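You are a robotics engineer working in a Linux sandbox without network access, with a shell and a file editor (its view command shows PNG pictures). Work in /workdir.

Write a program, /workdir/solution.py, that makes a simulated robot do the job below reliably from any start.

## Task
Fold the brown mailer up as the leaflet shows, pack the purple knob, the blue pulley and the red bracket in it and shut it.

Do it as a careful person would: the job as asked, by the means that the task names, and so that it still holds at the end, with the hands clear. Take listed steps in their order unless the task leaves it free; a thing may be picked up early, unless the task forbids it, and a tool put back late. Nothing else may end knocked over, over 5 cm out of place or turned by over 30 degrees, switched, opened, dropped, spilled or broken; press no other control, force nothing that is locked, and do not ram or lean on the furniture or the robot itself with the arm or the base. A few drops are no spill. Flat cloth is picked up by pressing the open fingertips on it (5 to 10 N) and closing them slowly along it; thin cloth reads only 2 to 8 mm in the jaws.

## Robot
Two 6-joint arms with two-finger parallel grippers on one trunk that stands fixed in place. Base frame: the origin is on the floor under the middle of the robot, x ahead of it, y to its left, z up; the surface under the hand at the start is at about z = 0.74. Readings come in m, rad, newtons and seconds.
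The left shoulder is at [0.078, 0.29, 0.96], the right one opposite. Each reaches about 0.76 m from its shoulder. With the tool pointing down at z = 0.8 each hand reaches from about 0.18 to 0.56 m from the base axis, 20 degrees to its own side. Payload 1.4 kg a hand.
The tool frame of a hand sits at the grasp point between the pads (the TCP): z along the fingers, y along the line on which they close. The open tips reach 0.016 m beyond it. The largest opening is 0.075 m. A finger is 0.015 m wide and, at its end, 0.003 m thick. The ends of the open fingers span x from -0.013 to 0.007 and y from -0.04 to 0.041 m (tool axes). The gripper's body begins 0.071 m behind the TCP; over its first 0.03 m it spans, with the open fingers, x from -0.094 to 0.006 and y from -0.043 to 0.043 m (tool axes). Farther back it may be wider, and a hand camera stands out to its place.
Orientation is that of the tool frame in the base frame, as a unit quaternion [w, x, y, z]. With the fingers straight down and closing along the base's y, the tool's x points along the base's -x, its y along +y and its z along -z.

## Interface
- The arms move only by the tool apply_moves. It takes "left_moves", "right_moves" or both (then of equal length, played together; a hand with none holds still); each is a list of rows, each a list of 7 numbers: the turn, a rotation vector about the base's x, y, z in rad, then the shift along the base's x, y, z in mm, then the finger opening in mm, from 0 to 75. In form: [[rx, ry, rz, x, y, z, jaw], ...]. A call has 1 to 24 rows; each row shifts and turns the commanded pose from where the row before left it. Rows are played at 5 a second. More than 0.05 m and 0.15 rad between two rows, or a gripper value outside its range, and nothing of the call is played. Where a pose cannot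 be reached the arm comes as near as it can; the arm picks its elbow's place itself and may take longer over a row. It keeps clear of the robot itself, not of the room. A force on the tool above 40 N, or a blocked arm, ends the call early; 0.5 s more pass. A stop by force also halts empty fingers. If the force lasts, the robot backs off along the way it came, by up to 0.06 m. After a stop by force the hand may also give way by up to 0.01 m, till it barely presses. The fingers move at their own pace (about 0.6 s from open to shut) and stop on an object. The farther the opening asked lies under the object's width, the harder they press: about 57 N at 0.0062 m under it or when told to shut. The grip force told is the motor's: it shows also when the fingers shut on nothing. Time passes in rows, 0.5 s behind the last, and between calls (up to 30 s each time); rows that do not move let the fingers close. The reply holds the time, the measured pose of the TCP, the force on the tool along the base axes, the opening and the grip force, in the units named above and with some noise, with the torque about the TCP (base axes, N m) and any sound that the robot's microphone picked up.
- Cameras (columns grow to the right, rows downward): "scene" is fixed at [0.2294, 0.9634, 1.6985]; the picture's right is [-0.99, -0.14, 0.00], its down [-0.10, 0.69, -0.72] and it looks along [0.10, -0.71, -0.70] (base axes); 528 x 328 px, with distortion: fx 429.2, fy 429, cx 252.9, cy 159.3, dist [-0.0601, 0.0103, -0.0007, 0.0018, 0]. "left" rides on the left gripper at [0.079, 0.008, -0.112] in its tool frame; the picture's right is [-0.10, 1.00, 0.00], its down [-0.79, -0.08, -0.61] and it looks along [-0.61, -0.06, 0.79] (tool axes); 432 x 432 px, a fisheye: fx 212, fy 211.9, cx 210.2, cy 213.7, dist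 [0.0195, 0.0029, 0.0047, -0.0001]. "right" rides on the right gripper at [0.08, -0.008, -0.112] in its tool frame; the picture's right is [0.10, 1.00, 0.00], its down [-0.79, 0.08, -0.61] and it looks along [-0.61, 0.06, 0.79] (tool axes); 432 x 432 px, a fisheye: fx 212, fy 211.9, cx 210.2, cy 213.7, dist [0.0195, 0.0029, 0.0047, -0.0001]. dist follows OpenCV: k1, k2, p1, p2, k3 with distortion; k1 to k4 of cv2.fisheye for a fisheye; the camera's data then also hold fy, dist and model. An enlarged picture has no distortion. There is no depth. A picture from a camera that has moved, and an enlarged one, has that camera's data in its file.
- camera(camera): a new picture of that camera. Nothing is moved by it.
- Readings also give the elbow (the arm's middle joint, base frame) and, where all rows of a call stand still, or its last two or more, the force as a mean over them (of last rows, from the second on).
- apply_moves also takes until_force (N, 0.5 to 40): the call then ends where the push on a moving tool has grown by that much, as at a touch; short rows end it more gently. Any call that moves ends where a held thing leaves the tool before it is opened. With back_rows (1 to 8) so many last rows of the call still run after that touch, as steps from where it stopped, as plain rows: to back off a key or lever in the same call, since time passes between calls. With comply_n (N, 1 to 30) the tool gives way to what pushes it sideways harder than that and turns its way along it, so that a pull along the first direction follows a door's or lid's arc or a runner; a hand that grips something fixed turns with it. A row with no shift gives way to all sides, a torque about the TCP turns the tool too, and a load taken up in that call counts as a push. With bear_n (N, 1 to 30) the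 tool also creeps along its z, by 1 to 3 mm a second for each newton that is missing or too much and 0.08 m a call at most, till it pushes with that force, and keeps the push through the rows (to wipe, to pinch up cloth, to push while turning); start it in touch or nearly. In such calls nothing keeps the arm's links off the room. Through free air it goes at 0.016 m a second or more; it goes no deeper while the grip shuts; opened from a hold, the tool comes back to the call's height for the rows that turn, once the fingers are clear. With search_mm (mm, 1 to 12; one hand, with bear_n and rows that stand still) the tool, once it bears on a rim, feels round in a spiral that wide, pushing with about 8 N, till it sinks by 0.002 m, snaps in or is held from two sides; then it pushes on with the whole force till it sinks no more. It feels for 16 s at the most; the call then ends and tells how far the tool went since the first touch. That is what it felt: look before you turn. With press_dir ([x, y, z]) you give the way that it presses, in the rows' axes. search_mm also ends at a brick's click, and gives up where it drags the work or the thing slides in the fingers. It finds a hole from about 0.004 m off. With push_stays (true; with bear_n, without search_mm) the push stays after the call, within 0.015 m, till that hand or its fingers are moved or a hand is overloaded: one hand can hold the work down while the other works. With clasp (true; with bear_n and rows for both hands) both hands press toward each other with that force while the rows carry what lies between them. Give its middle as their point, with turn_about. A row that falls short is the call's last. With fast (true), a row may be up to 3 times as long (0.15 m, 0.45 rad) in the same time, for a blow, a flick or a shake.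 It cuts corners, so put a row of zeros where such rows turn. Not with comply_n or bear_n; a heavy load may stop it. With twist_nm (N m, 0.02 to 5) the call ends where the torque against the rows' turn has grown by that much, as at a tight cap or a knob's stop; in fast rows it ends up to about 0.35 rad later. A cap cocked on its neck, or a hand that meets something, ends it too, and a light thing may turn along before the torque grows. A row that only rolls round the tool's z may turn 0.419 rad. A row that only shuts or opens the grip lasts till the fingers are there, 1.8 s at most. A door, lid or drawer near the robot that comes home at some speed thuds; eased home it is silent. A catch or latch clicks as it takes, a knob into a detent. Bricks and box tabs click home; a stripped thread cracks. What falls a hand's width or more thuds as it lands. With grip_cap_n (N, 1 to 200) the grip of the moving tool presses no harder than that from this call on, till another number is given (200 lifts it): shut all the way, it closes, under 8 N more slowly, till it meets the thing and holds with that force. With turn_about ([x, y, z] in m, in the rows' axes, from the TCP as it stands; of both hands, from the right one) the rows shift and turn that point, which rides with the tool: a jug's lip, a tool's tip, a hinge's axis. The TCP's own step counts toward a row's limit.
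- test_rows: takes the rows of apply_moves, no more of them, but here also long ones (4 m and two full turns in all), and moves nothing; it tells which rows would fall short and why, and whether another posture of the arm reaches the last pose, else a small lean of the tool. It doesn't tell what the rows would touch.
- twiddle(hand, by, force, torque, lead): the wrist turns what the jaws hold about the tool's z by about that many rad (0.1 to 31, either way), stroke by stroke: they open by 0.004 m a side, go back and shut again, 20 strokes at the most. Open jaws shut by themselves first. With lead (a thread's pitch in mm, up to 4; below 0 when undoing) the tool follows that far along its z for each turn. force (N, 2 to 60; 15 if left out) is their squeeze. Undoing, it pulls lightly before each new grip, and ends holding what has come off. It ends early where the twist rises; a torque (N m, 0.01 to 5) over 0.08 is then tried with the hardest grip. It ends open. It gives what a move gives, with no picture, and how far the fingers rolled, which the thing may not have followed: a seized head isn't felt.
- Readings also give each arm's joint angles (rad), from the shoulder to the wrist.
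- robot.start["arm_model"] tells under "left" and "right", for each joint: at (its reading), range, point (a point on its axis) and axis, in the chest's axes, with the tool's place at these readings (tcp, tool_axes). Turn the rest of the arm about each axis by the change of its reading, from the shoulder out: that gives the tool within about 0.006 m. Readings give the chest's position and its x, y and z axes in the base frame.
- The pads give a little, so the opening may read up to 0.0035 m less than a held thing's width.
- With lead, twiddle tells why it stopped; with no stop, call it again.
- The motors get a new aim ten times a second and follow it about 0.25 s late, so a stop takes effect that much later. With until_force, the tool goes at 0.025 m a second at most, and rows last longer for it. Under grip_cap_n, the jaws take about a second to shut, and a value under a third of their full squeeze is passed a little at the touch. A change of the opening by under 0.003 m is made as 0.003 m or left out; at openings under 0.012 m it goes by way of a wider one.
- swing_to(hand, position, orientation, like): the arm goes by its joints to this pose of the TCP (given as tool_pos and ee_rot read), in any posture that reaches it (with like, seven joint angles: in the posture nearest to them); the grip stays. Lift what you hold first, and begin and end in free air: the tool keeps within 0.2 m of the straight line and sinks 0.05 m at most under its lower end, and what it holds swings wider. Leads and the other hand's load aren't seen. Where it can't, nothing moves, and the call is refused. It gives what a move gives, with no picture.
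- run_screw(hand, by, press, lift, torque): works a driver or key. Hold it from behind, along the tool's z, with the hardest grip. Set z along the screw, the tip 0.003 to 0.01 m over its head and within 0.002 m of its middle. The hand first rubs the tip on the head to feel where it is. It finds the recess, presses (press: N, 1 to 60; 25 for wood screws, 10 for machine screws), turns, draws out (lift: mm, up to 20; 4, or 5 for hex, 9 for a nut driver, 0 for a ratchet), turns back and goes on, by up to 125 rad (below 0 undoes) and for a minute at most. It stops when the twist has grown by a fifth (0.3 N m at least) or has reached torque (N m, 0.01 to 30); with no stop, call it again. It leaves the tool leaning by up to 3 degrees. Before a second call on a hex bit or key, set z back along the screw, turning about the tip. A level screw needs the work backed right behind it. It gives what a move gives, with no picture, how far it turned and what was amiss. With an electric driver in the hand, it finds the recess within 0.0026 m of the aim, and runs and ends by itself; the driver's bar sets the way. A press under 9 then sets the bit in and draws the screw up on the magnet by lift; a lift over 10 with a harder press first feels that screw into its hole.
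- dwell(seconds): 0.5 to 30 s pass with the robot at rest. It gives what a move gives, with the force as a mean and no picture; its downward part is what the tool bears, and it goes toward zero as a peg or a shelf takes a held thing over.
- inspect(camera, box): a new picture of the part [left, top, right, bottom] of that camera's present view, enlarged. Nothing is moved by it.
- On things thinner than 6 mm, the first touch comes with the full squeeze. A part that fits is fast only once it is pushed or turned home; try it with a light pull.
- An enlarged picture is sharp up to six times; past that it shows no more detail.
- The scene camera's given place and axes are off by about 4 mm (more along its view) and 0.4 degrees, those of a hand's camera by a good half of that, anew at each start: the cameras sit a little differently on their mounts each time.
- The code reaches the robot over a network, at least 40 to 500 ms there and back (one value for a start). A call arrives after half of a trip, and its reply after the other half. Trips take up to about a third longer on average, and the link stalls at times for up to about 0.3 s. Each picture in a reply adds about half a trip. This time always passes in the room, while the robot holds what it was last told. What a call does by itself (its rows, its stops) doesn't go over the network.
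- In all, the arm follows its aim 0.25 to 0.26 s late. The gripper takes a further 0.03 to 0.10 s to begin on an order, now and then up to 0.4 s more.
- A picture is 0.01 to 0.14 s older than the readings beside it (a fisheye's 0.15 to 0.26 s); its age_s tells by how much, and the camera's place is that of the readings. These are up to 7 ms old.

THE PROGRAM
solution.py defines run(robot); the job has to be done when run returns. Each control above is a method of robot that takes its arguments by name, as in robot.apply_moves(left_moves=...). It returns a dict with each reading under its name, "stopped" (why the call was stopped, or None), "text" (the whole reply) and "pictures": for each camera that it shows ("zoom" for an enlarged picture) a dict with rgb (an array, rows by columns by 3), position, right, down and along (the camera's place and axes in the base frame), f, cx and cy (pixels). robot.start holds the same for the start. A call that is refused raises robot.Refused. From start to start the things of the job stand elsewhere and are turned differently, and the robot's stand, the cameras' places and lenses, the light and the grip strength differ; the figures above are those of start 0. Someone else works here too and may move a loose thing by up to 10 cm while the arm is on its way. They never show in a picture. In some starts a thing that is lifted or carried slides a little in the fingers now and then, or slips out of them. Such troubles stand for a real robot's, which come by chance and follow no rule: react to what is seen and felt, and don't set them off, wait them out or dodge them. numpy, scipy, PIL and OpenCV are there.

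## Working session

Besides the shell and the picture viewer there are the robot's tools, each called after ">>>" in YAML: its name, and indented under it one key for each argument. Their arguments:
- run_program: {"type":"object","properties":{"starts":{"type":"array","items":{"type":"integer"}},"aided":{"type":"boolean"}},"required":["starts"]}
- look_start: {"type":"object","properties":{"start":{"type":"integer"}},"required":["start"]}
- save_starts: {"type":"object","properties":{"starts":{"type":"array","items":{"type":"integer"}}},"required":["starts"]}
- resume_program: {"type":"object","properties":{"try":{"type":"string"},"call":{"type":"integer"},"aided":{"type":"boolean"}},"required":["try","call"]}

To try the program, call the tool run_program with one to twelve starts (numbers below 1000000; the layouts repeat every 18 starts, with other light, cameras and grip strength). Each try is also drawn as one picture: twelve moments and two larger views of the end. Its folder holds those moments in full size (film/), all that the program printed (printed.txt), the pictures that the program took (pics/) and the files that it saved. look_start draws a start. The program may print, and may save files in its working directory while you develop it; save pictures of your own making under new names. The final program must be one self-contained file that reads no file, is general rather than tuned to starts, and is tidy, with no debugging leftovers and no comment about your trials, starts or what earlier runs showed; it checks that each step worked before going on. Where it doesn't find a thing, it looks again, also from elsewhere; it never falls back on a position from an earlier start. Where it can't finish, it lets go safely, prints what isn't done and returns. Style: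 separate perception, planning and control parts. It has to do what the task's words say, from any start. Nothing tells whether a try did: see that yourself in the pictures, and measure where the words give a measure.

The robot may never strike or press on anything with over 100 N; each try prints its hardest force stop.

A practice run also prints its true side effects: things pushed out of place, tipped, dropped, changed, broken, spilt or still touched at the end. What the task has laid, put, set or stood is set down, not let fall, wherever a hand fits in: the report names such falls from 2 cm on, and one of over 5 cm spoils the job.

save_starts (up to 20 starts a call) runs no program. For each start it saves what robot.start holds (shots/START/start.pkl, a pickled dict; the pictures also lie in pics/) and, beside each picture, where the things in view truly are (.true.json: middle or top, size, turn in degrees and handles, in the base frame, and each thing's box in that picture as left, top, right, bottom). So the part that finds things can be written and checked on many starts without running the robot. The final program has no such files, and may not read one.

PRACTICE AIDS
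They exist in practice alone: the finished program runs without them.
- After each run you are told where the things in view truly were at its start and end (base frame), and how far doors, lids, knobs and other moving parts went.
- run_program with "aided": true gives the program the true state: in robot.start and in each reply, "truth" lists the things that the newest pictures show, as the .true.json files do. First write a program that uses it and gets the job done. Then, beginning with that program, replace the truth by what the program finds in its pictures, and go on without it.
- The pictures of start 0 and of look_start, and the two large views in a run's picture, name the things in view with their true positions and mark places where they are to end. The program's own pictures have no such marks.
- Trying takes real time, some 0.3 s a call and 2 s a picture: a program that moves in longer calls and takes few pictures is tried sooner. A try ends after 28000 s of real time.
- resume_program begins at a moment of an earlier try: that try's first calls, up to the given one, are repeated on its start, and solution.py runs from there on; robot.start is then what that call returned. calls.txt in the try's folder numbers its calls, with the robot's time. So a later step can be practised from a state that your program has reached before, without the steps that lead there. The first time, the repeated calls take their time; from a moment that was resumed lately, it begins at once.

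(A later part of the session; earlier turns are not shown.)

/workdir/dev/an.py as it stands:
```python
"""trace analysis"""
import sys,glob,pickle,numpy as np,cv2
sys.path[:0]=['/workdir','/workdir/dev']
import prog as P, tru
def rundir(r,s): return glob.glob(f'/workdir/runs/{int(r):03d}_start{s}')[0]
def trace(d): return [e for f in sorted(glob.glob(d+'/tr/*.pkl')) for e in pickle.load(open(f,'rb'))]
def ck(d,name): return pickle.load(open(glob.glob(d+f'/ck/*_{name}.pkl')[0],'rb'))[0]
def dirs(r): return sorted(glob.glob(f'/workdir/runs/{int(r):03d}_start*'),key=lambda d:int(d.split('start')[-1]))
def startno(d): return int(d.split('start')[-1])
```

>>> run_program:
  starts: [13,0,12,17,9,10,1,2,5,6]
  aided: true

```text
start 13: the program ran to its end; ended at 209 s after 138 calls; force stops 1, the hardest at 40 N; side effects: none; picture: runs/065_start13/film.png
truly, at the start (base frame, m): brown mailer middle [0.369, -0.002, 0.741], turned -97.0 degrees; purple knob middle [0.638, 0.151, 0.75], turned -125.0 degrees; brown mailer inside top [0.373, -0.003, 0.743], turned -97.0 degrees; blue pulley middle [0.572, -0.274, 0.75], turned 41.0 degrees; red bracket middle [0.464, -0.272, 0.75], turned 70.0 degrees; brown mailer left front ear middle [0.296, 0.13, 0.741], turned to -0.0 degrees (shut 90.0, open 0.0); brown mailer front wall middle [0.28, 0.009, 0.741], turned to 0.0 degrees (shut 90.0, open 0.0); bearing plate middle [0.37, -0.47, 0.744], turned -90.0 degrees; brown mailer left outer wall middle [0.385, 0.124, 0.741], turned to 0.0 degrees (shut 90.0, open 0.0); brown mailer left wall top middle [0.389, 0.157, 0.741], turned to 0.0 degrees (shut 90.0, open 0.0); brown mailer left inner wall middle [0.393, 0.188, 0.741], turned to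 0.0 degrees (shut 90.0, open 0.0); spacer tube middle [0.456, -0.502, 0.763], turned -90.0 degrees; spacer tube middle [0.456, -0.45, 0.763], turned -90.0 degrees; brown mailer left back ear middle [0.473, 0.108, 0.741], turned to 0.0 degrees (shut 90.0, open 0.0); brown mailer right front ear middle [0.266, -0.113, 0.741], turned to -0.0 degrees (shut 90.0, open 0.0); brown mailer back wall middle [0.459, -0.013, 0.741], turned to -0.0 degrees (shut 90.0, open 0.0)
truly, at the end (base frame, m): brown mailer middle [0.31, 0.011, 0.742], turned -79.0 degrees; purple knob middle [0.638, 0.151, 0.75], turned -125.0 degrees; brown mailer inside top [0.314, 0.011, 0.743], turned -79.0 degrees; blue pulley middle [0.615, -0.335, 0.75], turned 61.0 degrees; red bracket middle [0.28, -0.346, 0.75], turned 105.0 degrees; brown mailer left lid wing middle [0.363, 0.131, 0.86], turned to 0.1 degrees (shut 90.0, open 0.0); brown mailer tuck flap middle [0.391, 0.026, 0.944], turned to 0.0 degrees (shut 90.0, open 0.0); brown mailer right lid wing middle [0.398, -0.083, 0.861], turned to 11.5 degrees (shut 90.0, open 0.0); brown mailer lid middle [0.383, 0.024, 0.859], turned to 1.4 degrees (shut 90.0, open 0.0); brown mailer left back ear middle [0.354, 0.143, 0.769], turned to -6.0 degrees (shut 90.0, open 0.0); brown mailer right back ear middle [0.399, -0.097, 0.769], turned to -6.0 degrees (shut 90.0, open 0.0); brown mailer right outer wall middle [0.333, -0.115, 0.742], turned to 0.0 degrees (shut 90.0, open 0.0); brown mailer right wall top middle [0.339, -0.147, 0.742], turned to 0.0 degrees (shut 90.0, open 0.0); brown mailer right inner wall middle [0.345, -0.178, 0.742], turned to -0.0 degrees (shut 90.0, open 0.0); brown mailer back wall middle [0.374, 0.023, 0.77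], turned to 83.1 degrees (shut 90.0, open 0.0); brown mailer left outer wall middle [0.286, 0.136, 0.742], turned to -0.0 degrees (shut 90.0, open 0.0)
truly, parts that move: brown mailer left front ear turns from 90 (shut) to 0 (open) degrees: -0 at the start, -0 to 0.5 on the way, 0.5 at the end; brown mailer front wall turns from 90 (shut) to 0 (open) degrees: 0 at the start, 0 to 1.4 on the way, 1 at the end; brown mailer left outer wall turns from 90 (shut) to 0 (open) degrees: 0 at the start, 0 to 0.6 on the way, -0 at the end; brown mailer left wall top turns from 90 (shut) to 0 (open) degrees: 0 at the start, 0 to 0 on the way, 0 at the end; brown mailer left inner wall turns from 90 (shut) to 0 (open) degrees: 0 at the start, 0 to 0 on the way, -0 at the end; brown mailer left back ear turns from 90 (shut) to 0 (open) degrees: 0 at the start, -17.9 to 0 on the way, -6 at the end; brown mailer right front ear turns from 90 (shut) to 0 (open) degrees: -0 at the start, -0 to -0 on the way, 0 at the end; brown mailer back wall turns from 90 (shut) to 0 (open) degrees: -0 at the start, -0 to 143.5 on the way, 83.1 at the end
While folding the back wall: stopped in row 3 (right hand): the force on the tool passed its limit at 40 N (the readings are from after the stop); the commanded pose is now the measured one
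While recovering: the mailer is not to be made out
While folding the back wall: the right hand missed the wing: it closed to 0.0 mm
While recovering: the mailer is not to be made out
Not done: folding the back wall; folding the front wall; folding the first side; folding the second side; packing the parts; bending the lid's flaps; shutting the lid
t 208.2 calls 138 cpu 21

start 0: the program ran to its end; ended at 401 s after 282 calls; force stops 0; side effects: none; picture: runs/065_start0/film.png
truly, at the start (base frame, m): brown mailer middle [0.273, 0.05, 0.741], turned -111.0 degrees; purple knob middle [0.479, 0.291, 0.75], turned 9.0 degrees; brown mailer inside top [0.277, 0.049, 0.743], turned -111.0 degrees; blue pulley middle [0.318, -0.201, 0.75], turned -165.0 degrees; red bracket middle [0.453, -0.226, 0.75], turned -50.0 degrees; brown mailer right back ear middle [0.311, -0.096, 0.741], turned to 0.0 degrees (shut 90.0, open 0.0); brown mailer right lid wing middle [0.402, -0.117, 0.741], turned to 0.0 degrees (shut 90.0, open 0.0); brown mailer right outer wall middle [0.227, -0.068, 0.741], turned to 0.0 degrees (shut 90.0, open 0.0); brown mailer right wall top middle [0.215, -0.098, 0.741], turned to 0.0 degrees (shut 90.0, open 0.0); brown mailer right inner wall middle [0.203, -0.128, 0.741], turned to 0.0 degrees (shut 90.0, open 0.0); brown mailer back wall middle [0.358, 0.017, 0.741], turned to -0.0 degrees (shut 90.0, open 0.0); brown mailer lid middle [0.44, -0.015, 0.741], turned to -0.0 degrees (shut 90.0, open 0.0); crank middle [0.356, -0.31, 0.766], turned 90.0 degrees; brown mailer left outer wall middle [0.32, 0.169, 0.741], turned to 0.0 degrees (shut 90.0, open 0.0); spool pinion middle [0.426, -0.296, 0.774], turned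 -90.0 degrees; brown mailer right front ear middle [0.145, -0.031, 0.741], turned to -0.0 degrees (shut 90.0, open 0.0)
truly, at the end (base frame, m): brown mailer middle [0.435, -0.02, 0.741], turned -87.0 degrees; purple knob middle [0.573, 0.275, 0.75], turned -10.0 degrees; brown mailer inside top [0.439, -0.02, 0.743], turned -87.0 degrees; blue pulley middle [0.513, -0.288, 0.75], turned 177.0 degrees; red bracket middle [0.306, -0.263, 0.75], turned -37.0 degrees; brown mailer left lid wing middle [0.515, 0.093, 0.858], turned to 1.7 degrees (shut 90.0, open 0.0); brown mailer right lid wing middle [0.528, -0.123, 0.858], turned to 0.1 degrees (shut 90.0, open 0.0); brown mailer left front ear middle [0.373, 0.071, 0.78], turned to 90.2 degrees (shut 90.0, open 0.0); brown mailer tuck flap middle [0.539, -0.014, 0.94], turned to 0.0 degrees (shut 90.0, open 0.0); brown mailer right front ear middle [0.364, -0.147, 0.764], turned to 0.4 degrees (shut 90.0, open 0.0); brown mailer left wall top middle [0.426, 0.133, 0.76], turned to 82.5 degrees (shut 90.0, open 0.0); brown mailer lid middle [0.522, -0.015, 0.857], turned to 0.8 degrees (shut 90.0, open 0.0); brown mailer left back ear middle [0.47, 0.078, 0.775], turned to 87.5 degrees (shut 90.0, open 0.0); brown mailer left inner wall middle [0.428, 0.105, 0.756], turned to 97.9 degrees (shut 90.0, open 0.0); brown mailer left outer wall middle [0.428, 0.106, 0.749], turned to 15.5 degrees (shut 90.0, open 0.0); brown mailer right outer wall middle [0.442, -0.147, 0.742], turned to 0.1 degrees (shut 90.0, open 0.0)
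truly, parts that move: brown mailer right back ear turns from 90 (shut) to 0 (open) degrees: 0 at the start, -29 to 0.1 on the way, -9.7 at the end; brown mailer right lid wing turns from 90 (shut) to 0 (open) degrees: 0 at the start, 0 to 0.1 on the way, 0.1 at the end; brown mailer right outer wall turns from 90 (shut) to 0 (open) degrees: 0 at the start, 0 to 1.2 on the way, 0.1 at the end; brown mailer right wall top turns from 90 (shut) to 0 (open) degrees: 0 at the start, 0 to 0.2 on the way, 0.2 at the end; brown mailer right inner wall turns from 90 (shut) to 0 (open) degrees: 0 at the start, 0 to 0.1 on the way, 0.1 at the end; brown mailer back wall turns from 90 (shut) to 0 (open) degrees: -0 at the start, -0 to 148.4 on the way, 80.2 at the end; brown mailer lid turns from 90 (shut) to 0 (open) degrees: -0 at the start, -4.6 to 4.3 on the way, 0.8 at the end; brown mailer left outer wall turns from 90 (shut) to 0 (open) degrees: 0 at the start, 0 to 90.7 on the way, 15.5 at the end
While folding the first side: the tabs of the left wall did not click
While folding the first side: the left inner wall did not go down: the jaws closed to 2.0 mm
Not done: folding the first side; folding the second side; packing the parts; bending the lid's flaps; shutting the lid
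t 400.4 calls 282 cpu 18

start 12: the program ran to its end; ended at 396 s after 270 calls; force stops 0; side effects: none; picture: runs/065_start12/film.png
truly, at the start (base frame, m): brown mailer middle [0.355, -0.009, 0.741], turned -53.0 degrees; purple knob middle [0.619, 0.214, 0.75], turned -129.0 degrees; brown mailer inside top [0.358, -0.007, 0.743], turned -53.0 degrees; blue pulley middle [0.28, -0.224, 0.75], turned 66.0 degrees; red bracket middle [0.534, -0.237, 0.75], turned -96.0 degrees; brown mailer left outer wall middle [0.279, 0.093, 0.741], turned to 0.0 degrees (shut 90.0, open 0.0); brown mailer left wall top middle [0.26, 0.119, 0.741], turned to 0.0 degrees (shut 90.0, open 0.0); brown mailer left inner wall middle [0.241, 0.145, 0.741], turned to 0.0 degrees (shut 90.0, open 0.0); brown mailer left front ear middle [0.21, 0.036, 0.741], turned to -0.0 degrees (shut 90.0, open 0.0); brown mailer left back ear middle [0.354, 0.142, 0.741], turned to 0.0 degrees (shut 90.0, open 0.0); brown mailer front wall middle [0.283, -0.063, 0.741], turned to 0.0 degrees (shut 90.0, open 0.0); brown mailer right front ear middle [0.356, -0.16, 0.741], turned to -0.0 degrees (shut 90.0, open 0.0); brown mailer back wall middle [0.428, 0.045, 0.741], turned to -0.0 degrees (shut 90.0, open 0.0); brown mailer left lid wing middle [0.435, 0.186, 0.741], turned to 0.0 degrees (shut 90.0, open 0.0); brown mailer right outer wall middle [0.431, -0.111, 0.741], turned to 0.0 degrees (shut 90.0, open 0.0); crank middle [0.356, -0.36, 0.766], turned 90.0 degrees
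truly, at the end (base frame, m): brown mailer middle [0.46, -0.064, 0.741], turned -87.0 degrees; purple knob middle [0.619, 0.214, 0.75], turned -129.0 degrees; brown mailer inside top [0.464, -0.064, 0.743], turned -87.0 degrees; blue pulley middle [0.52, -0.336, 0.75], turned -113.0 degrees; red bracket middle [0.584, -0.289, 0.75], turned -136.0 degrees; brown mailer left lid wing middle [0.518, 0.048, 0.861], turned to 5.1 degrees (shut 90.0, open 0.0); brown mailer right lid wing middle [0.532, -0.168, 0.861], turned to 0.1 degrees (shut 90.0, open 0.0); brown mailer tuck flap middle [0.529, -0.06, 0.945], turned to 0.0 degrees (shut 90.0, open 0.0); brown mailer left inner wall middle [0.452, 0.082, 0.789], turned to 61.8 degrees (shut 90.0, open 0.0); brown mailer left front ear middle [0.399, 0.028, 0.78], turned to 90.3 degrees (shut 90.0, open 0.0); brown mailer right front ear middle [0.389, -0.19, 0.764], turned to 0.0 degrees (shut 90.0, open 0.0); brown mailer lid middle [0.526, -0.06, 0.859], turned to 0.6 degrees (shut 90.0, open 0.0); brown mailer left wall top middle [0.451, 0.092, 0.76], turned to 36.7 degrees (shut 90.0, open 0.0); brown mailer left back ear middle [0.49, 0.032, 0.77], turned to 90.9 degrees (shut 90.0, open 0.0); brown mailer left outer wall middle [0.453, 0.062, 0.749], turned to 15.8 degrees (shut 90.0, open 0.0); brown mailer right outer wall middle [0.467, -0.191, 0.742], turned to 0.2 degrees (shut 90.0, open 0.0)
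truly, parts that move: brown mailer left outer wall turns from 90 (shut) to 0 (open) degrees: 0 at the start, 0 to 90.6 on the way, 15.8 at the end; brown mailer left wall top turns from 90 (shut) to 0 (open) degrees: 0 at the start, -0.3 to 74.1 on the way, 36.7 at the end; brown mailer left inner wall turns from 90 (shut) to 0 (open) degrees: 0 at the start, -0.1 to 112.4 on the way, 61.8 at the end; brown mailer left front ear turns from 90 (shut) to 0 (open) degrees: -0 at the start, -0 to 168.9 on the way, 90.3 at the end; brown mailer left back ear turns from 90 (shut) to 0 (open) degrees: 0 at the start, -42.6 to 156.3 on the way, 90.9 at the end; brown mailer front wall turns from 90 (shut) to 0 (open) degrees: 0 at the start, 0 to 91.9 on the way, 53.3 at the end; brown mailer right front ear turns from 90 (shut) to 0 (open) degrees: -0 at the start, -0 to 1.5 on the way, 0 at the end; brown mailer back wall turns from 90 (shut) to 0 (open) degrees: -0 at the start, -0 to 151.8 on the way, 90.2 at the end
While folding the first side: the tabs of the left wall did not click
While folding the first side: the left inner wall did not go down: the jaws closed to 2.0 mm
Not done: folding the first side; folding the second side; packing the parts; bending the lid's flaps; shutting the lid
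t 395.6 calls 270 cpu 22

start 17: the program ran to its end; ended at 459 s after 291 calls; force stops 1, the hardest at 42 N; side effects: none; picture: runs/065_start17/film.png
truly, at the start (base frame, m): brown mailer middle [0.374, -0.089, 0.741], turned -88.0 degrees; purple knob middle [0.559, 0.2, 0.75], turned -150.0 degrees; brown mailer inside top [0.378, -0.089, 0.743], turned -88.0 degrees; blue pulley middle [0.263, -0.311, 0.75], turned 73.0 degrees; red bracket middle [0.521, -0.28, 0.75], turned 109.0 degrees; brown mailer left front ear middle [0.281, 0.03, 0.741], turned to -0.0 degrees (shut 90.0, open 0.0); brown mailer left wall top middle [0.369, 0.07, 0.741], turned to 0.0 degrees (shut 90.0, open 0.0); brown mailer left outer wall middle [0.37, 0.038, 0.741], turned to 0.0 degrees (shut 90.0, open 0.0); brown mailer left inner wall middle [0.368, 0.102, 0.741], turned to 0.0 degrees (shut 90.0, open 0.0); brown mailer right front ear middle [0.288, -0.214, 0.741], turned to -0.0 degrees (shut 90.0, open 0.0); brown mailer right outer wall middle [0.377, -0.217, 0.741], turned to 0.0 degrees (shut 90.0, open 0.0); brown mailer right wall top middle [0.378, -0.249, 0.741], turned to 0.0 degrees (shut 90.0, open 0.0); brown mailer front wall middle [0.283, -0.092, 0.741], turned to 0.0 degrees (shut 90.0, open 0.0); brown mailer right inner wall middle [0.379, -0.281, 0.741], turned to 0.0 degrees (shut 90.0, open 0.0); brown mailer left back ear middle [0.459, 0.035, 0.741], turned to 0.0 degrees (shut 90.0, open 0.0); brown mailer right back ear middle [0.466, -0.209, 0.741], turned to 0.0 degrees (shut 90.0, open 0.0)
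truly, at the end (base frame, m): brown mailer middle [0.393, 0.012, 0.741], turned -90.0 degrees; purple knob middle [0.559, 0.2, 0.75], turned -150.0 degrees; brown mailer inside top [0.397, 0.012, 0.743], turned -90.0 degrees; blue pulley middle [0.263, -0.311, 0.75], turned 73.0 degrees; red bracket middle [0.546, -0.299, 0.75], turned 45.0 degrees; brown mailer right lid wing middle [0.453, -0.096, 0.861], turned to 0.1 degrees (shut 90.0, open 0.0); brown mailer tuck flap middle [0.45, 0.013, 0.945], turned to 0.0 degrees (shut 90.0, open 0.0); brown mailer left lid wing middle [0.451, 0.121, 0.861], turned to -0.4 degrees (shut 90.0, open 0.0); brown mailer right inner wall middle [0.393, -0.1, 0.799], turned to 59.1 degrees (shut 90.0, open 0.0); brown mailer right wall top middle [0.394, -0.127, 0.785], turned to 55.7 degrees (shut 90.0, open 0.0); brown mailer left wall top middle [0.392, 0.108, 0.8], turned to 82.2 degrees (shut 90.0, open 0.0); brown mailer lid middle [0.452, 0.013, 0.859], turned to 0.9 degrees (shut 90.0, open 0.0); brown mailer right front ear middle [0.359, -0.083, 0.769], turned to 89.8 degrees (shut 90.0, open 0.0); brown mailer right outer wall middle [0.393, -0.107, 0.762], turned to 43.8 degrees (shut 90.0, open 0.0); brown mailer right back ear middle [0.427, -0.081, 0.769], turned to 92.6 degrees (shut 90.0, open 0.0); brown mailer left outer wall middle [0.392, 0.111, 0.771], turned to 89.6 degrees (shut 90.0, open 0.0)
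truly, parts that move: brown mailer left front ear turns from 90 (shut) to 0 (open) degrees: -0 at the start, -0 to 164 on the way, 89.5 at the end; brown mailer left wall top turns from 90 (shut) to 0 (open) degrees: 0 at the start, 0 to 97.9 on the way, 82.2 at the end; brown mailer left outer wall turns from 90 (shut) to 0 (open) degrees: 0 at the start, 0 to 90.4 on the way, 89.6 at the end; brown mailer left inner wall turns from 90 (shut) to 0 (open) degrees: 0 at the start, 0 to 111.2 on the way, 97 at the end; brown mailer right front ear turns from 90 (shut) to 0 (open) degrees: -0 at the start, -0.2 to 170.8 on the way, 89.8 at the end; brown mailer right outer wall turns from 90 (shut) to 0 (open) degrees: 0 at the start, 0 to 90.6 on the way, 43.8 at the end; brown mailer right wall top turns from 90 (shut) to 0 (open) degrees: 0 at the start, 0 to 98.7 on the way, 55.7 at the end; brown mailer front wall turns from 90 (shut) to 0 (open) degrees: 0 at the start, 0 to 91 on the way, 89.6 at the end
While folding the second side: the tabs of the right wall did not click
While folding the second side: stopped in row 7 (right hand): the force on the tool passed its limit at 42 N (the readings are from after the stop); the commanded pose is now the measured one
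Not done: folding the second side; packing the parts; bending the lid's flaps; shutting the lid
t 457.9 calls 291 cpu 17

start 9: the program ran to its end; ended at 1049 s after 581 calls; force stops 0; side effects: none; picture: runs/065_start9/film.png
truly, at the start (base frame, m): brown mailer middle [0.329, 0.055, 0.741], turned -113.0 degrees; purple knob middle [0.509, 0.237, 0.75], turned 167.0 degrees; brown mailer inside top [0.333, 0.053, 0.743], turned -113.0 degrees; blue pulley middle [0.555, -0.232, 0.75], turned -51.0 degrees; red bracket middle [0.389, -0.203, 0.75], turned 54.0 degrees; brown mailer front wall middle [0.246, 0.091, 0.741], turned to 0.0 degrees (shut 90.0, open 0.0); bearing plate middle [0.32, -0.42, 0.744], turned -90.0 degrees; spacer tube middle [0.406, -0.452, 0.763], turned -90.0 degrees; brown mailer left front ear middle [0.296, 0.203, 0.741], turned to -0.0 degrees (shut 90.0, open 0.0); spacer tube middle [0.406, -0.4, 0.763], turned -90.0 degrees; brown mailer left outer wall middle [0.38, 0.172, 0.741], turned to 0.0 degrees (shut 90.0, open 0.0); brown mailer right front ear middle [0.199, -0.022, 0.741], turned to -0.0 degrees (shut 90.0, open 0.0); brown mailer left wall top middle [0.392, 0.202, 0.741], turned to 0.0 degrees (shut 90.0, open 0.0); brown mailer right outer wall middle [0.279, -0.062, 0.741], turned to 0.0 degrees (shut 90.0, open 0.0); brown mailer back wall middle [0.412, 0.019, 0.741], turned to -0.0 degrees (shut 90.0, open 0.0); double gear middle [0.476, -0.448, 0.774], turned -90.0 degrees
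truly, at the end (base frame, m): brown mailer middle [0.34, -0.002, 0.741], turned -104.0 degrees; blue pulley middle [0.319, -0.048, 0.753], turned -64.0 degrees; red bracket middle [0.339, 0.054, 0.753], turned 31.0 degrees; brown mailer right lid wing middle [0.317, -0.087, 0.816], turned to 88.8 degrees (shut 90.0, open 0.0); brown mailer left lid wing middle [0.358, 0.083, 0.816], turned to 88.8 degrees (shut 90.0, open 0.0); brown mailer tuck flap middle [0.28, 0.012, 0.855], turned to 61.2 degrees (shut 90.0, open 0.0); brown mailer right wall top middle [0.317, -0.095, 0.8], turned to 88.5 degrees (shut 90.0, open 0.0); brown mailer left wall top middle [0.362, 0.09, 0.8], turned to 81.0 degrees (shut 90.0, open 0.0); brown mailer lid middle [0.35, -0.005, 0.833], turned to 54.5 degrees (shut 90.0, open 0.0); brown mailer right outer wall middle [0.317, -0.098, 0.771], turned to 89.5 degrees (shut 90.0, open 0.0); brown mailer left inner wall middle [0.361, 0.086, 0.772], turned to 98.2 degrees (shut 90.0, open 0.0); brown mailer left outer wall middle [0.363, 0.093, 0.771], turned to 89.6 degrees (shut 90.0, open 0.0); brown mailer front wall middle [0.28, 0.012, 0.77], turned to 90.8 degrees (shut 90.0, open 0.0); crank middle [0.406, -0.31, 0.766], turned 90.0 degrees; spool pinion middle [0.476, -0.296, 0.774], turned -90.0 degrees; spacer tube middle [0.406, -0.4, 0.763], turned -90.0 degrees
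truly, parts that move: brown mailer front wall turns from 90 (shut) to 0 (open) degrees: 0 at the start, 0 to 91.3 on the way, 90.8 at the end; brown mailer left front ear turns from 90 (shut) to 0 (open) degrees: -0 at the start, -0 to 171.7 on the way, 89.6 at the end; brown mailer left outer wall turns from 90 (shut) to 0 (open) degrees: 0 at the start, 0 to 90.4 on the way, 89.6 at the end; brown mailer right front ear turns from 90 (shut) to 0 (open) degrees: -0 at the start, -0.3 to 165.9 on the way, 89.6 at the end; brown mailer left wall top turns from 90 (shut) to 0 (open) degrees: 0 at the start, 0 to 98 on the way, 81 at the end; brown mailer right outer wall turns from 90 (shut) to 0 (open) degrees: 0 at the start, 0 to 90.5 on the way, 89.5 at the end; brown mailer back wall turns from 90 (shut) to 0 (open) degrees: -0 at the start, -0 to 145.2 on the way, 90.7 at the end; brown mailer right back ear turns from 90 (shut) to 0 (open) degrees: 0 at the start, -20.9 to 165.6 on the way, 89.6 at the end
While bending the lid's flaps: a flap of the lid does not stay bent on the left side
While shutting the lid: the lid does not stay shut
While shutting the lid: the lid does not stay shut
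Not done: shutting the lid
t 1047.5 calls 581 cpu 28

start 10: the program ran to its end; ended at 646 s after 435 calls; force stops 0; side effects: none; picture: runs/065_start10/film.png
truly, at the start (base frame, m): brown mailer middle [0.277, 0.174, 0.741], turned -85.0 degrees; purple knob middle [0.406, 0.378, 0.75], turned -165.0 degrees; brown mailer inside top [0.281, 0.174, 0.743], turned -85.0 degrees; blue pulley middle [0.563, -0.015, 0.75], turned 131.0 degrees; red bracket middle [0.371, -0.174, 0.75], turned 1.0 degrees; brown mailer right inner wall middle [0.292, -0.017, 0.741], turned to 0.0 degrees (shut 90.0, open 0.0); brown mailer right wall top middle [0.29, 0.015, 0.741], turned to 0.0 degrees (shut 90.0, open 0.0); brown mailer right outer wall middle [0.287, 0.047, 0.741], turned to 0.0 degrees (shut 90.0, open 0.0); brown mailer right front ear middle [0.198, 0.045, 0.741], turned to -0.0 degrees (shut 90.0, open 0.0); brown mailer right back ear middle [0.376, 0.059, 0.741], turned to 0.0 degrees (shut 90.0, open 0.0); brown mailer left outer wall middle [0.266, 0.301, 0.741], turned to 0.0 degrees (shut 90.0, open 0.0); brown mailer left wall top middle [0.264, 0.333, 0.741], turned to 0.0 degrees (shut 90.0, open 0.0); brown mailer left inner wall middle [0.261, 0.365, 0.741], turned to 0.0 degrees (shut 90.0, open 0.0); brown mailer left back ear middle [0.356, 0.303, 0.741], turned to 0.0 degrees (shut 90.0, open 0.0); brown mailer left front ear middle [0.178, 0.289, 0.741], turned to -0.0 degrees (shut 90.0, open 0.0); crank middle [0.356, -0.26, 0.766], turned 90.0 degrees
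truly, at the end (base frame, m): brown mailer left wall top middle [0.367, 0.141, 0.8], turned to 80.5 degrees (shut 90.0, open 0.0); brown mailer right wall top middle [0.376, -0.049, 0.8], turned to 81.2 degrees (shut 90.0, open 0.0); brown mailer left lid wing middle [0.367, 0.134, 0.776], turned to 89.0 degrees (shut 90.0, open 0.0); brown mailer right lid wing middle [0.376, -0.041, 0.776], turned to 89.0 degrees (shut 90.0, open 0.0); brown mailer left inner wall middle [0.367, 0.138, 0.772], turned to 98.6 degrees (shut 90.0, open 0.0); brown mailer left outer wall middle [0.366, 0.145, 0.771], turned to 89.6 degrees (shut 90.0, open 0.0); brown mailer right outer wall middle [0.376, -0.052, 0.771], turned to 89.6 degrees (shut 90.0, open 0.0); brown mailer right inner wall middle [0.376, -0.045, 0.772], turned to 98.1 degrees (shut 90.0, open 0.0); brown mailer lid middle [0.372, 0.046, 0.797], turned to 90.9 degrees (shut 90.0, open 0.0); brown mailer front wall middle [0.31, 0.043, 0.77], turned to 89.1 degrees (shut 90.0, open 0.0); brown mailer tuck flap middle [0.313, 0.043, 0.769], turned to 88.7 degrees (shut 90.0, open 0.0); brown mailer back wall middle [0.432, 0.049, 0.771], turned to 91.3 degrees (shut 90.0, open 0.0); crank middle [0.356, -0.26, 0.766], turned 90.0 degrees; spool pinion middle [0.426, -0.246, 0.774], turned -90.0 degrees; crank gear middle [0.426, -0.316, 0.783], turned -90.0 degrees; gear holder middle [0.393, -0.321, 0.747], turned -90.0 degrees
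truly, parts that move: brown mailer right inner wall turns from 90 (shut) to 0 (open) degrees: 0 at the start, 0 to 110.2 on the way, 98.1 at the end; brown mailer right wall top turns from 90 (shut) to 0 (open) degrees: 0 at the start, 0 to 98.8 on the way, 81.2 at the end; brown mailer right outer wall turns from 90 (shut) to 0 (open) degrees: 0 at the start, 0 to 90.4 on the way, 89.6 at the end; brown mailer right front ear turns from 90 (shut) to 0 (open) degrees: -0 at the start, -0 to 161.1 on the way, 89.5 at the end; brown mailer right back ear turns from 90 (shut) to 0 (open) degrees: 0 at the start, -34.9 to 156.6 on the way, 89.6 at the end; brown mailer left outer wall turns from 90 (shut) to 0 (open) degrees: 0 at the start, 0 to 90.6 on the way, 89.6 at the end; brown mailer left wall top turns from 90 (shut) to 0 (open) degrees: 0 at the start, 0 to 99.1 on the way, 80.5 at the end; brown mailer left inner wall turns from 90 (shut) to 0 (open) degrees: 0 at the start, 0 to 110.9 on the way, 98.6 at the end
While making room: the right hand missed the red bracket: it closed to 0.0 mm
t 645.6 calls 435 cpu 19

start 1: the program ran to its end; ended at 487 s after 292 calls; force stops 0; side effects: none; picture: runs/065_start1/film.png
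truly, at the start (base frame, m): brown mailer middle [0.35, -0.034, 0.741], turned -103.0 degrees; purple knob middle [0.526, 0.186, 0.75], turned -100.0 degrees; brown mailer inside top [0.354, -0.035, 0.743], turned -103.0 degrees; blue pulley middle [0.433, -0.296, 0.75], turned -69.0 degrees; red bracket middle [0.284, -0.303, 0.75], turned 160.0 degrees; brown mailer right inner wall middle [0.306, -0.22, 0.741], turned to 0.0 degrees (shut 90.0, open 0.0); brown mailer right wall top middle [0.314, -0.189, 0.741], turned to 0.0 degrees (shut 90.0, open 0.0); brown mailer right outer wall middle [0.321, -0.158, 0.741], turned to 0.0 degrees (shut 90.0, open 0.0); brown mailer right back ear middle [0.409, -0.173, 0.741], turned to 0.0 degrees (shut 90.0, open 0.0); brown mailer right front ear middle [0.235, -0.132, 0.741], turned to -0.0 degrees (shut 90.0, open 0.0); crank middle [0.356, -0.41, 0.766], turned 90.0 degrees; brown mailer left front ear middle [0.291, 0.106, 0.741], turned to -0.0 degrees (shut 90.0, open 0.0); brown mailer front wall middle [0.262, -0.013, 0.741], turned to 0.0 degrees (shut 90.0, open 0.0); spool pinion middle [0.426, -0.396, 0.774], turned -90.0 degrees; brown mailer right lid wing middle [0.501, -0.181, 0.741], turned to 0.0 degrees (shut 90.0, open 0.0); brown mailer back wall middle [0.438, -0.055, 0.741], turned to -0.0 degrees (shut 90.0, open 0.0)
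truly, at the end (base frame, m): brown mailer middle [0.405, 0.012, 0.741], turned -88.0 degrees; purple knob middle [0.576, 0.182, 0.75], turned -124.0 degrees; brown mailer inside top [0.409, 0.012, 0.743], turned -88.0 degrees; blue pulley middle [0.511, -0.382, 0.75], turned -110.0 degrees; red bracket middle [0.262, -0.337, 0.75], turned 124.0 degrees; brown mailer right lid wing middle [0.466, -0.094, 0.861], turned to 5.4 degrees (shut 90.0, open 0.0); brown mailer left lid wing middle [0.459, 0.123, 0.861], turned to 0.1 degrees (shut 90.0, open 0.0); brown mailer tuck flap middle [0.461, 0.015, 0.945], turned to 0.0 degrees (shut 90.0, open 0.0); brown mailer right wall top middle [0.409, -0.083, 0.8], turned to 80.4 degrees (shut 90.0, open 0.0); brown mailer lid middle [0.463, 0.015, 0.859], turned to 0.6 degrees (shut 90.0, open 0.0); brown mailer left front ear middle [0.338, 0.132, 0.769], turned to -0.3 degrees (shut 90.0, open 0.0); brown mailer right outer wall middle [0.409, -0.086, 0.771], turned to 89.6 degrees (shut 90.0, open 0.0); brown mailer right inner wall middle [0.409, -0.079, 0.772], turned to 98.8 degrees (shut 90.0, open 0.0); brown mailer left back ear middle [0.466, 0.137, 0.769], turned to -10.8 degrees (shut 90.0, open 0.0); brown mailer left outer wall middle [0.399, 0.14, 0.742], turned to 0.8 degrees (shut 90.0, open 0.0); brown mailer left wall top middle [0.398, 0.172, 0.742], turned to 0.1 degrees (shut 90.0, open 0.0)
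truly, parts that move: brown mailer right inner wall turns from 90 (shut) to 0 (open) degrees: 0 at the start, -0.1 to 107.7 on the way, 98.8 at the end; brown mailer right wall top turns from 90 (shut) to 0 (open) degrees: 0 at the start, -0.2 to 98.8 on the way, 80.4 at the end; brown mailer right outer wall turns from 90 (shut) to 0 (open) degrees: 0 at the start, -0.5 to 90.5 on the way, 89.6 at the end; brown mailer right back ear turns from 90 (shut) to 0 (open) degrees: 0 at the start, -30.8 to 154.7 on the way, 89.6 at the end; brown mailer right front ear turns from 90 (shut) to 0 (open) degrees: -0 at the start, -0 to 168.4 on the way, 89.6 at the end; brown mailer left front ear turns from 90 (shut) to 0 (open) degrees: -0 at the start, -0.4 to 0.2 on the way, -0.3 at the end; brown mailer front wall turns from 90 (shut) to 0 (open) degrees: 0 at the start, 0 to 91.3 on the way, 90.3 at the end; brown mailer right lid wing turns from 90 (shut) to 0 (open) degrees: 0 at the start, -11.3 to 38 on the way, 5.4 at the end
While folding the first side: the tabs of the right wall did not click
While folding the first side: the tabs of the right wall did not click
Not done: folding the first side; folding the second side; packing the parts; bending the lid's flaps; shutting the lid
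t 485.5 calls 292 cpu 16

start 2: the program ran to its end; ended at 443 s after 292 calls; force stops 0; side effects: none; picture: runs/065_start2/film.png
truly, at the start (base frame, m): brown mailer middle [0.334, -0.041, 0.741], turned -107.0 degrees; purple knob middle [0.512, 0.137, 0.75], turned -25.0 degrees; brown mailer inside top [0.337, -0.042, 0.743], turned -107.0 degrees; blue pulley middle [0.494, -0.355, 0.75], turned 173.0 degrees; red bracket middle [0.346, -0.38, 0.75], turned 149.0 degrees; brown mailer front wall middle [0.248, -0.014, 0.741], turned to 0.0 degrees (shut 90.0, open 0.0); brown mailer left front ear middle [0.285, 0.103, 0.741], turned to -0.0 degrees (shut 90.0, open 0.0); brown mailer left outer wall middle [0.372, 0.081, 0.741], turned to 0.0 degrees (shut 90.0, open 0.0); brown mailer left wall top middle [0.381, 0.112, 0.741], turned to 0.0 degrees (shut 90.0, open 0.0); brown mailer left inner wall middle [0.391, 0.142, 0.741], turned to 0.0 degrees (shut 90.0, open 0.0); brown mailer right inner wall middle [0.276, -0.224, 0.741], turned to 0.0 degrees (shut 90.0, open 0.0); brown mailer right front ear middle [0.212, -0.131, 0.741], turned to -0.0 degrees (shut 90.0, open 0.0); brown mailer right wall top middle [0.286, -0.193, 0.741], turned to 0.0 degrees (shut 90.0, open 0.0); brown mailer back wall middle [0.42, -0.068, 0.741], turned to -0.0 degrees (shut 90.0, open 0.0); brown mailer left back ear middle [0.455, 0.049, 0.741], turned to 0.0 degrees (shut 90.0, open 0.0); brown mailer right outer wall middle [0.296, -0.162, 0.741], turned to 0.0 degrees (shut 90.0, open 0.0)
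truly, at the end (base frame, m): brown mailer middle [0.408, -0.017, 0.741], turned -88.0 degrees; purple knob middle [0.615, 0.146, 0.75], turned -44.0 degrees; brown mailer inside top [0.412, -0.017, 0.743], turned -88.0 degrees; blue pulley middle [0.564, -0.351, 0.75], turned -167.0 degrees; red bracket middle [0.346, -0.38, 0.75], turned 149.0 degrees; brown mailer right lid wing middle [0.468, -0.124, 0.861], turned to 3.3 degrees (shut 90.0, open 0.0); brown mailer left lid wing middle [0.463, 0.093, 0.861], turned to 0.0 degrees (shut 90.0, open 0.0); brown mailer tuck flap middle [0.462, -0.015, 0.945], turned to 0.1 degrees (shut 90.0, open 0.0); brown mailer right wall top middle [0.411, -0.112, 0.8], turned to 81.5 degrees (shut 90.0, open 0.0); brown mailer lid middle [0.466, -0.015, 0.859], turned to 1.1 degrees (shut 90.0, open 0.0); brown mailer left front ear middle [0.343, 0.103, 0.769], turned to -0.5 degrees (shut 90.0, open 0.0); brown mailer right outer wall middle [0.411, -0.116, 0.771], turned to 89.6 degrees (shut 90.0, open 0.0); brown mailer right inner wall middle [0.411, -0.108, 0.772], turned to 97.7 degrees (shut 90.0, open 0.0); brown mailer left back ear middle [0.47, 0.107, 0.769], turned to -9.6 degrees (shut 90.0, open 0.0); brown mailer left outer wall middle [0.404, 0.11, 0.742], turned to 0.8 degrees (shut 90.0, open 0.0); brown mailer left wall top middle [0.403, 0.143, 0.742], turned to 0.2 degrees (shut 90.0, open 0.0)
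truly, parts that move: brown mailer front wall turns from 90 (shut) to 0 (open) degrees: 0 at the start, 0 to 91.3 on the way, 90.2 at the end; brown mailer left front ear turns from 90 (shut) to 0 (open) degrees: -0 at the start, -0.5 to 0.2 on the way, -0.5 at the end; brown mailer left outer wall turns from 90 (shut) to 0 (open) degrees: 0 at the start, 0 to 0.9 on the way, 0.8 at the end; brown mailer left wall top turns from 90 (shut) to 0 (open) degrees: 0 at the start, 0 to 0.2 on the way, 0.2 at the end; brown mailer left inner wall turns from 90 (shut) to 0 (open) degrees: 0 at the start, 0 to 0.1 on the way, 0.1 at the end; brown mailer right inner wall turns from 90 (shut) to 0 (open) degrees: 0 at the start, 0 to 106.9 on the way, 97.7 at the end; brown mailer right front ear turns from 90 (shut) to 0 (open) degrees: -0 at the start, -0 to 171 on the way, 89.6 at the end; brown mailer right wall top turns from 90 (shut) to 0 (open) degrees: 0 at the start, 0 to 98.4 on the way, 81.5 at the end
While folding the first side: the tabs of the right wall did not click
While folding the first side: the tabs of the right wall did not click
Not done: folding the first side; folding the second side; packing the parts; bending the lid's flaps; shutting the lid
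t 442.9 calls 292 cpu 24

start 5: the program ran to its end; ended at 838 s after 510 calls; force stops 0; side effects: none; picture: runs/065_start5/film.png
truly, at the start (base frame, m): brown mailer middle [0.279, -0.103, 0.741], turned -83.0 degrees; purple knob middle [0.529, 0.101, 0.75], turned -85.0 degrees; brown mailer inside top [0.283, -0.102, 0.743], turned -83.0 degrees; blue pulley middle [0.413, -0.35, 0.75], turned 91.0 degrees; red bracket middle [0.512, -0.269, 0.75], turned 156.0 degrees; brown mailer left outer wall middle [0.264, 0.024, 0.741], turned to 0.0 degrees (shut 90.0, open 0.0); brown mailer left wall top middle [0.26, 0.056, 0.741], turned to 0.0 degrees (shut 90.0, open 0.0); brown mailer right inner wall middle [0.301, -0.293, 0.741], turned to 0.0 degrees (shut 90.0, open 0.0); brown mailer right wall top middle [0.297, -0.261, 0.741], turned to 0.0 degrees (shut 90.0, open 0.0); brown mailer left back ear middle [0.353, 0.029, 0.741], turned to 0.0 degrees (shut 90.0, open 0.0); brown mailer left inner wall middle [0.256, 0.088, 0.741], turned to 0.0 degrees (shut 90.0, open 0.0); brown mailer right outer wall middle [0.294, -0.229, 0.741], turned to 0.0 degrees (shut 90.0, open 0.0); brown mailer right back ear middle [0.382, -0.214, 0.741], turned to 0.0 degrees (shut 90.0, open 0.0); brown mailer left front ear middle [0.176, 0.008, 0.741], turned to -0.0 degrees (shut 90.0, open 0.0); brown mailer back wall middle [0.369, -0.092, 0.741], turned to -0.0 degrees (shut 90.0, open 0.0); brown mailer front wall middle [0.189, -0.113, 0.741], turned to 0.0 degrees (shut 90.0, open 0.0)
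truly, at the end (base frame, m): brown mailer middle [0.392, -0.03, 0.741], turned -82.0 degrees; purple knob middle [0.405, -0.039, 0.753], turned -74.0 degrees; brown mailer inside top [0.396, -0.03, 0.743], turned -82.0 degrees; blue pulley middle [0.379, -0.076, 0.753], turned 116.0 degrees; red bracket middle [0.388, 0.006, 0.753], turned -153.0 degrees; brown mailer right lid wing middle [0.452, -0.128, 0.86], turned to 33.7 degrees (shut 90.0, open 0.0); brown mailer tuck flap middle [0.424, -0.026, 0.926], turned to 72.2 degrees (shut 90.0, open 0.0); brown mailer left lid wing middle [0.417, 0.059, 0.86], turned to 96.5 degrees (shut 90.0, open 0.0); brown mailer right wall top middle [0.405, -0.124, 0.8], turned to 80.9 degrees (shut 90.0, open 0.0); brown mailer left wall top middle [0.379, 0.064, 0.8], turned to 80.6 degrees (shut 90.0, open 0.0); brown mailer lid middle [0.45, -0.022, 0.859], turned to 1.4 degrees (shut 90.0, open 0.0); brown mailer right inner wall middle [0.404, -0.121, 0.772], turned to 98.3 degrees (shut 90.0, open 0.0); brown mailer right outer wall middle [0.405, -0.128, 0.771], turned to 89.6 degrees (shut 90.0, open 0.0); brown mailer left outer wall middle [0.379, 0.067, 0.771], turned to 89.6 degrees (shut 90.0, open 0.0); brown mailer left inner wall middle [0.379, 0.06, 0.772], turned to 98.6 degrees (shut 90.0, open 0.0); brown mailer front wall middle [0.331, -0.039, 0.77], turned to 89.6 degrees (shut 90.0, open 0.0)
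truly, parts that move: brown mailer left outer wall turns from 90 (shut) to 0 (open) degrees: 0 at the start, 0 to 90.5 on the way, 89.6 at the end; brown mailer left wall top turns from 90 (shut) to 0 (open) degrees: 0 at the start, 0 to 98.3 on the way, 80.6 at the end; brown mailer right inner wall turns from 90 (shut) to 0 (open) degrees: 0 at the start, 0 to 111.5 on the way, 98.3 at the end; brown mailer right wall top turns from 90 (shut) to 0 (open) degrees: 0 at the start, 0 to 98.2 on the way, 80.9 at the end; brown mailer left back ear turns from 90 (shut) to 0 (open) degrees: 0 at the start, -28.2 to 163.4 on the way, 89.5 at the end; brown mailer left inner wall turns from 90 (shut) to 0 (open) degrees: 0 at the start, 0 to 110.1 on the way, 98.6 at the end; brown mailer right outer wall turns from 90 (shut) to 0 (open) degrees: 0 at the start, 0 to 90.4 on the way, 89.6 at the end; brown mailer right back ear turns from 90 (shut) to 0 (open) degrees: 0 at the start, -28.2 to 149.5 on the way, 89.6 at the end
While bending the lid's flaps: a flap of the lid does not stay bent on the right side
While bending the lid's flaps: a flap of the lid does not stay bent on the right side
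Not done: bending the lid's flaps; shutting the lid
t 836.9 calls 510 cpu 23

start 6: the program ran to its end; ended at 473 s after 280 calls; force stops 0; side effects: none; picture: runs/065_start6/film.png
truly, at the start (base frame, m): brown mailer middle [0.303, 0.069, 0.741], turned -89.0 degrees; purple knob middle [0.469, 0.276, 0.75], turned -79.0 degrees; brown mailer inside top [0.307, 0.069, 0.743], turned -89.0 degrees; blue pulley middle [0.396, -0.212, 0.75], turned -71.0 degrees; red bracket middle [0.497, -0.188, 0.75], turned -152.0 degrees; brown mailer left back ear middle [0.391, 0.192, 0.741], turned to 0.0 degrees (shut 90.0, open 0.0); brown mailer left outer wall middle [0.302, 0.196, 0.741], turned to 0.0 degrees (shut 90.0, open 0.0); brown mailer left wall top middle [0.301, 0.229, 0.741], turned to 0.0 degrees (shut 90.0, open 0.0); brown mailer left inner wall middle [0.301, 0.261, 0.741], turned to 0.0 degrees (shut 90.0, open 0.0); brown mailer left lid wing middle [0.483, 0.179, 0.741], turned to 0.0 degrees (shut 90.0, open 0.0); brown mailer right inner wall middle [0.304, -0.123, 0.741], turned to 0.0 degrees (shut 90.0, open 0.0); brown mailer right wall top middle [0.304, -0.091, 0.741], turned to 0.0 degrees (shut 90.0, open 0.0); brown mailer back wall middle [0.393, 0.07, 0.741], turned to -0.0 degrees (shut 90.0, open 0.0); brown mailer right outer wall middle [0.304, -0.059, 0.741], turned to 0.0 degrees (shut 90.0, open 0.0); brown mailer left front ear middle [0.212, 0.19, 0.741], turned to -0.0 degrees (shut 90.0, open 0.0); brown mailer right front ear middle [0.215, -0.054, 0.741], turned to -0.0 degrees (shut 90.0, open 0.0)
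truly, at the end (base frame, m): brown mailer middle [0.457, 0.079, 0.741], turned -96.0 degrees; purple knob middle [0.577, 0.277, 0.75], turned -77.0 degrees; brown mailer inside top [0.461, 0.078, 0.743], turned -96.0 degrees; blue pulley middle [0.296, -0.271, 0.75], turned -151.0 degrees; red bracket middle [0.563, -0.254, 0.75], turned -156.0 degrees; brown mailer right lid wing middle [0.515, -0.036, 0.861], turned to 0.4 degrees (shut 90.0, open 0.0); brown mailer left lid wing middle [0.536, 0.18, 0.861], turned to 0.1 degrees (shut 90.0, open 0.0); brown mailer tuck flap middle [0.531, 0.071, 0.944], turned to -0.4 degrees (shut 90.0, open 0.0); brown mailer right front ear middle [0.392, -0.009, 0.78], turned to 93.5 degrees (shut 90.0, open 0.0); brown mailer right inner wall middle [0.444, -0.057, 0.784], turned to 63.8 degrees (shut 90.0, open 0.0); brown mailer left front ear middle [0.391, 0.208, 0.764], turned to -0.2 degrees (shut 90.0, open 0.0); brown mailer lid middle [0.526, 0.072, 0.859], turned to 1.0 degrees (shut 90.0, open 0.0); brown mailer right wall top middle [0.442, -0.076, 0.76], turned to 55.4 degrees (shut 90.0, open 0.0); brown mailer right back ear middle [0.484, -0.02, 0.771], turned to 88.8 degrees (shut 90.0, open 0.0); brown mailer right outer wall middle [0.444, -0.047, 0.749], turned to 15.5 degrees (shut 90.0, open 0.0); brown mailer left outer wall middle [0.469, 0.206, 0.742], turned to 0.1 degrees (shut 90.0, open 0.0)
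truly, parts that move: brown mailer left back ear turns from 90 (shut) to 0 (open) degrees: 0 at the start, -30.1 to 0 on the way, -10.3 at the end; brown mailer left outer wall turns from 90 (shut) to 0 (open) degrees: 0 at the start, 0 to 0.8 on the way, 0.1 at the end; brown mailer left wall top turns from 90 (shut) to 0 (open) degrees: 0 at the start, 0 to 0.1 on the way, 0.1 at the end; brown mailer left inner wall turns from 90 (shut) to 0 (open) degrees: 0 at the start, 0 to 0 on the way, 0 at the end; brown mailer left lid wing turns from 90 (shut) to 0 (open) degrees: 0 at the start, 0 to 0.1 on the way, 0.1 at the end; brown mailer right inner wall turns from 90 (shut) to 0 (open) degrees: 0 at the start, 0 to 109.9 on the way, 63.8 at the end; brown mailer right wall top turns from 90 (shut) to 0 (open) degrees: 0 at the start, 0 to 98.3 on the way, 55.4 at the end; brown mailer back wall turns from 90 (shut) to 0 (open) degrees: -0 at the start, -0 to 148.6 on the way, 88.3 at the end
While folding the first side: the tabs of the right wall did not click
While folding the first side: the right inner wall did not go down: the jaws closed to 2.1 mm
Not done: folding the first side; folding the second side; packing the parts; bending the lid's flaps; shutting the lid
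t 471.8 calls 280 cpu 16
```

```bash
cd /workdir; for s in 1 2 0 12 6 17 10 5 9; do echo == $s; python3 dev/pt.py 65 $s | grep -E "heard|STEP|SETBACK" | cut -c1-150; done
```

```text
== 1
   # 28 STEP finding the mailer and the parts True
   # 66 STEP making room True
   # 118 STEP folding the back wall True
   # 134 STEP folding the front wall True
   # 189 apply_moves stop None heard click, click 
   # 203 SETBACK Setback('the tabs of the right wall did not click')
   # 284 SETBACK Setback('the tabs of the right wall did not click')
   # 292 STEP folding the first side False
== 2
   # 28 STEP finding the mailer and the parts True
   # 66 STEP making room True
   # 118 STEP folding the back wall True
   # 134 STEP folding the front wall True
   # 189 apply_moves stop None heard click, click 
   # 203 SETBACK Setback('the tabs of the right wall did not click')
   # 284 SETBACK Setback('the tabs of the right wall did not click')
   # 292 STEP folding the first side False
== 0
   # 28 STEP finding the mailer and the parts True
   # 68 STEP making room True
   # 120 STEP folding the back wall True
   # 136 STEP folding the front wall True
   # 205 SETBACK Setback('the tabs of the left wall did not click')
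   # 274 SETBACK Setback('the left inner wall did not go down: the jaws closed to 2.0 mm')
   # 282 STEP folding the first side False
== 12
   # 28 STEP finding the mailer and the parts True
   # 56 STEP making room True
   # 108 STEP folding the back wall True
   # 124 STEP folding the front wall True
   # 193 SETBACK Setback('the tabs of the left wall did not click')
   # 262 SETBACK Setback('the left inner wall did not go down: the jaws closed to 2.0 mm')
   # 270 STEP folding the first side False
== 6
   # 28 STEP finding the mailer and the parts True
   # 66 STEP making room True
   # 118 STEP folding the back wall True
   # 134 STEP folding the front wall True
   # 203 SETBACK Setback('the tabs of the right wall did not click')
   # 272 SETBACK Setback('the right inner wall did not go down: the jaws closed to 2.1 mm')
   # 280 STEP folding the first side False
== 17
   # 28 STEP finding the mailer and the parts True
   # 42 STEP making room True
   # 94 STEP folding the back wall True
   # 110 STEP folding the front wall True
   # 169 apply_moves stop None heard click, click 
   # 171 STEP folding the first side True
   # 232 SETBACK Setback('the tabs of the right wall did not click')
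   # 281 apply_moves stop stopped in row 7 (right hand): the force on the tool passed its limit at 42 N (the readings are from after the stop); the co
   # 281 SETBACK Setback('stopped in row 7 (right hand): the force on the tool passed its limit at 42 N (the readings are from after the stop); the co
   # 291 STEP folding the second side False
== 10
   # 28 STEP finding the mailer and the parts True
   # 68 SETBACK Setback('the right hand missed the red bracket: it closed to 0.0 mm')
   # 93 STEP making room True
   # 145 STEP folding the back wall True
   # 161 STEP folding the front wall True
   # 220 apply_moves stop None heard click, click 
   # 222 STEP folding the first side True
   # 273 apply_moves stop None heard click, click 
   # 275 STEP folding the second side True
   # 340 STEP packing the parts True
   # 414 STEP bending the lid's flaps True
   # 435 STEP shutting the lid True
== 5
   # 28 STEP finding the mailer and the parts True
   # 66 STEP making room True
   # 121 STEP folding the back wall True
   # 137 STEP folding the front wall True
   # 196 apply_moves stop None heard click, click 
   # 198 STEP folding the first side True
   # 249 apply_moves stop None heard click, click 
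   # 251 STEP folding the second side True
   # 316 STEP packing the parts True
   # 426 SETBACK Setback('a flap of the lid does not stay bent on the right side')
   # 502 SETBACK Setback('a flap of the lid does not stay bent on the right side')
   # 510 STEP bending the lid's flaps False
== 9
   # 28 STEP finding the mailer and the parts True
   # 54 STEP making room True
   # 109 STEP folding the back wall True
   # 125 STEP folding the front wall True
   # 184 apply_moves stop None heard click, click 
   # 186 STEP folding the first side True
   # 237 apply_moves stop None heard click, click 
   # 239 STEP folding the second side True
   # 304 STEP packing the parts True
   # 445 SETBACK Setback('a flap of the lid does not stay bent on the left side')
   # 523 STEP bending the lid's flaps True
   # 540 apply_moves stop stopped in row 6 (right hand): the held thing left the tool; the commanded pose is now the measured one heard None 
   # 548 SETBACK Setback('the lid does not stay shut')
   # 575 SETBACK Setback('the lid does not stay shut')
   # 581 STEP shutting the lid False
```

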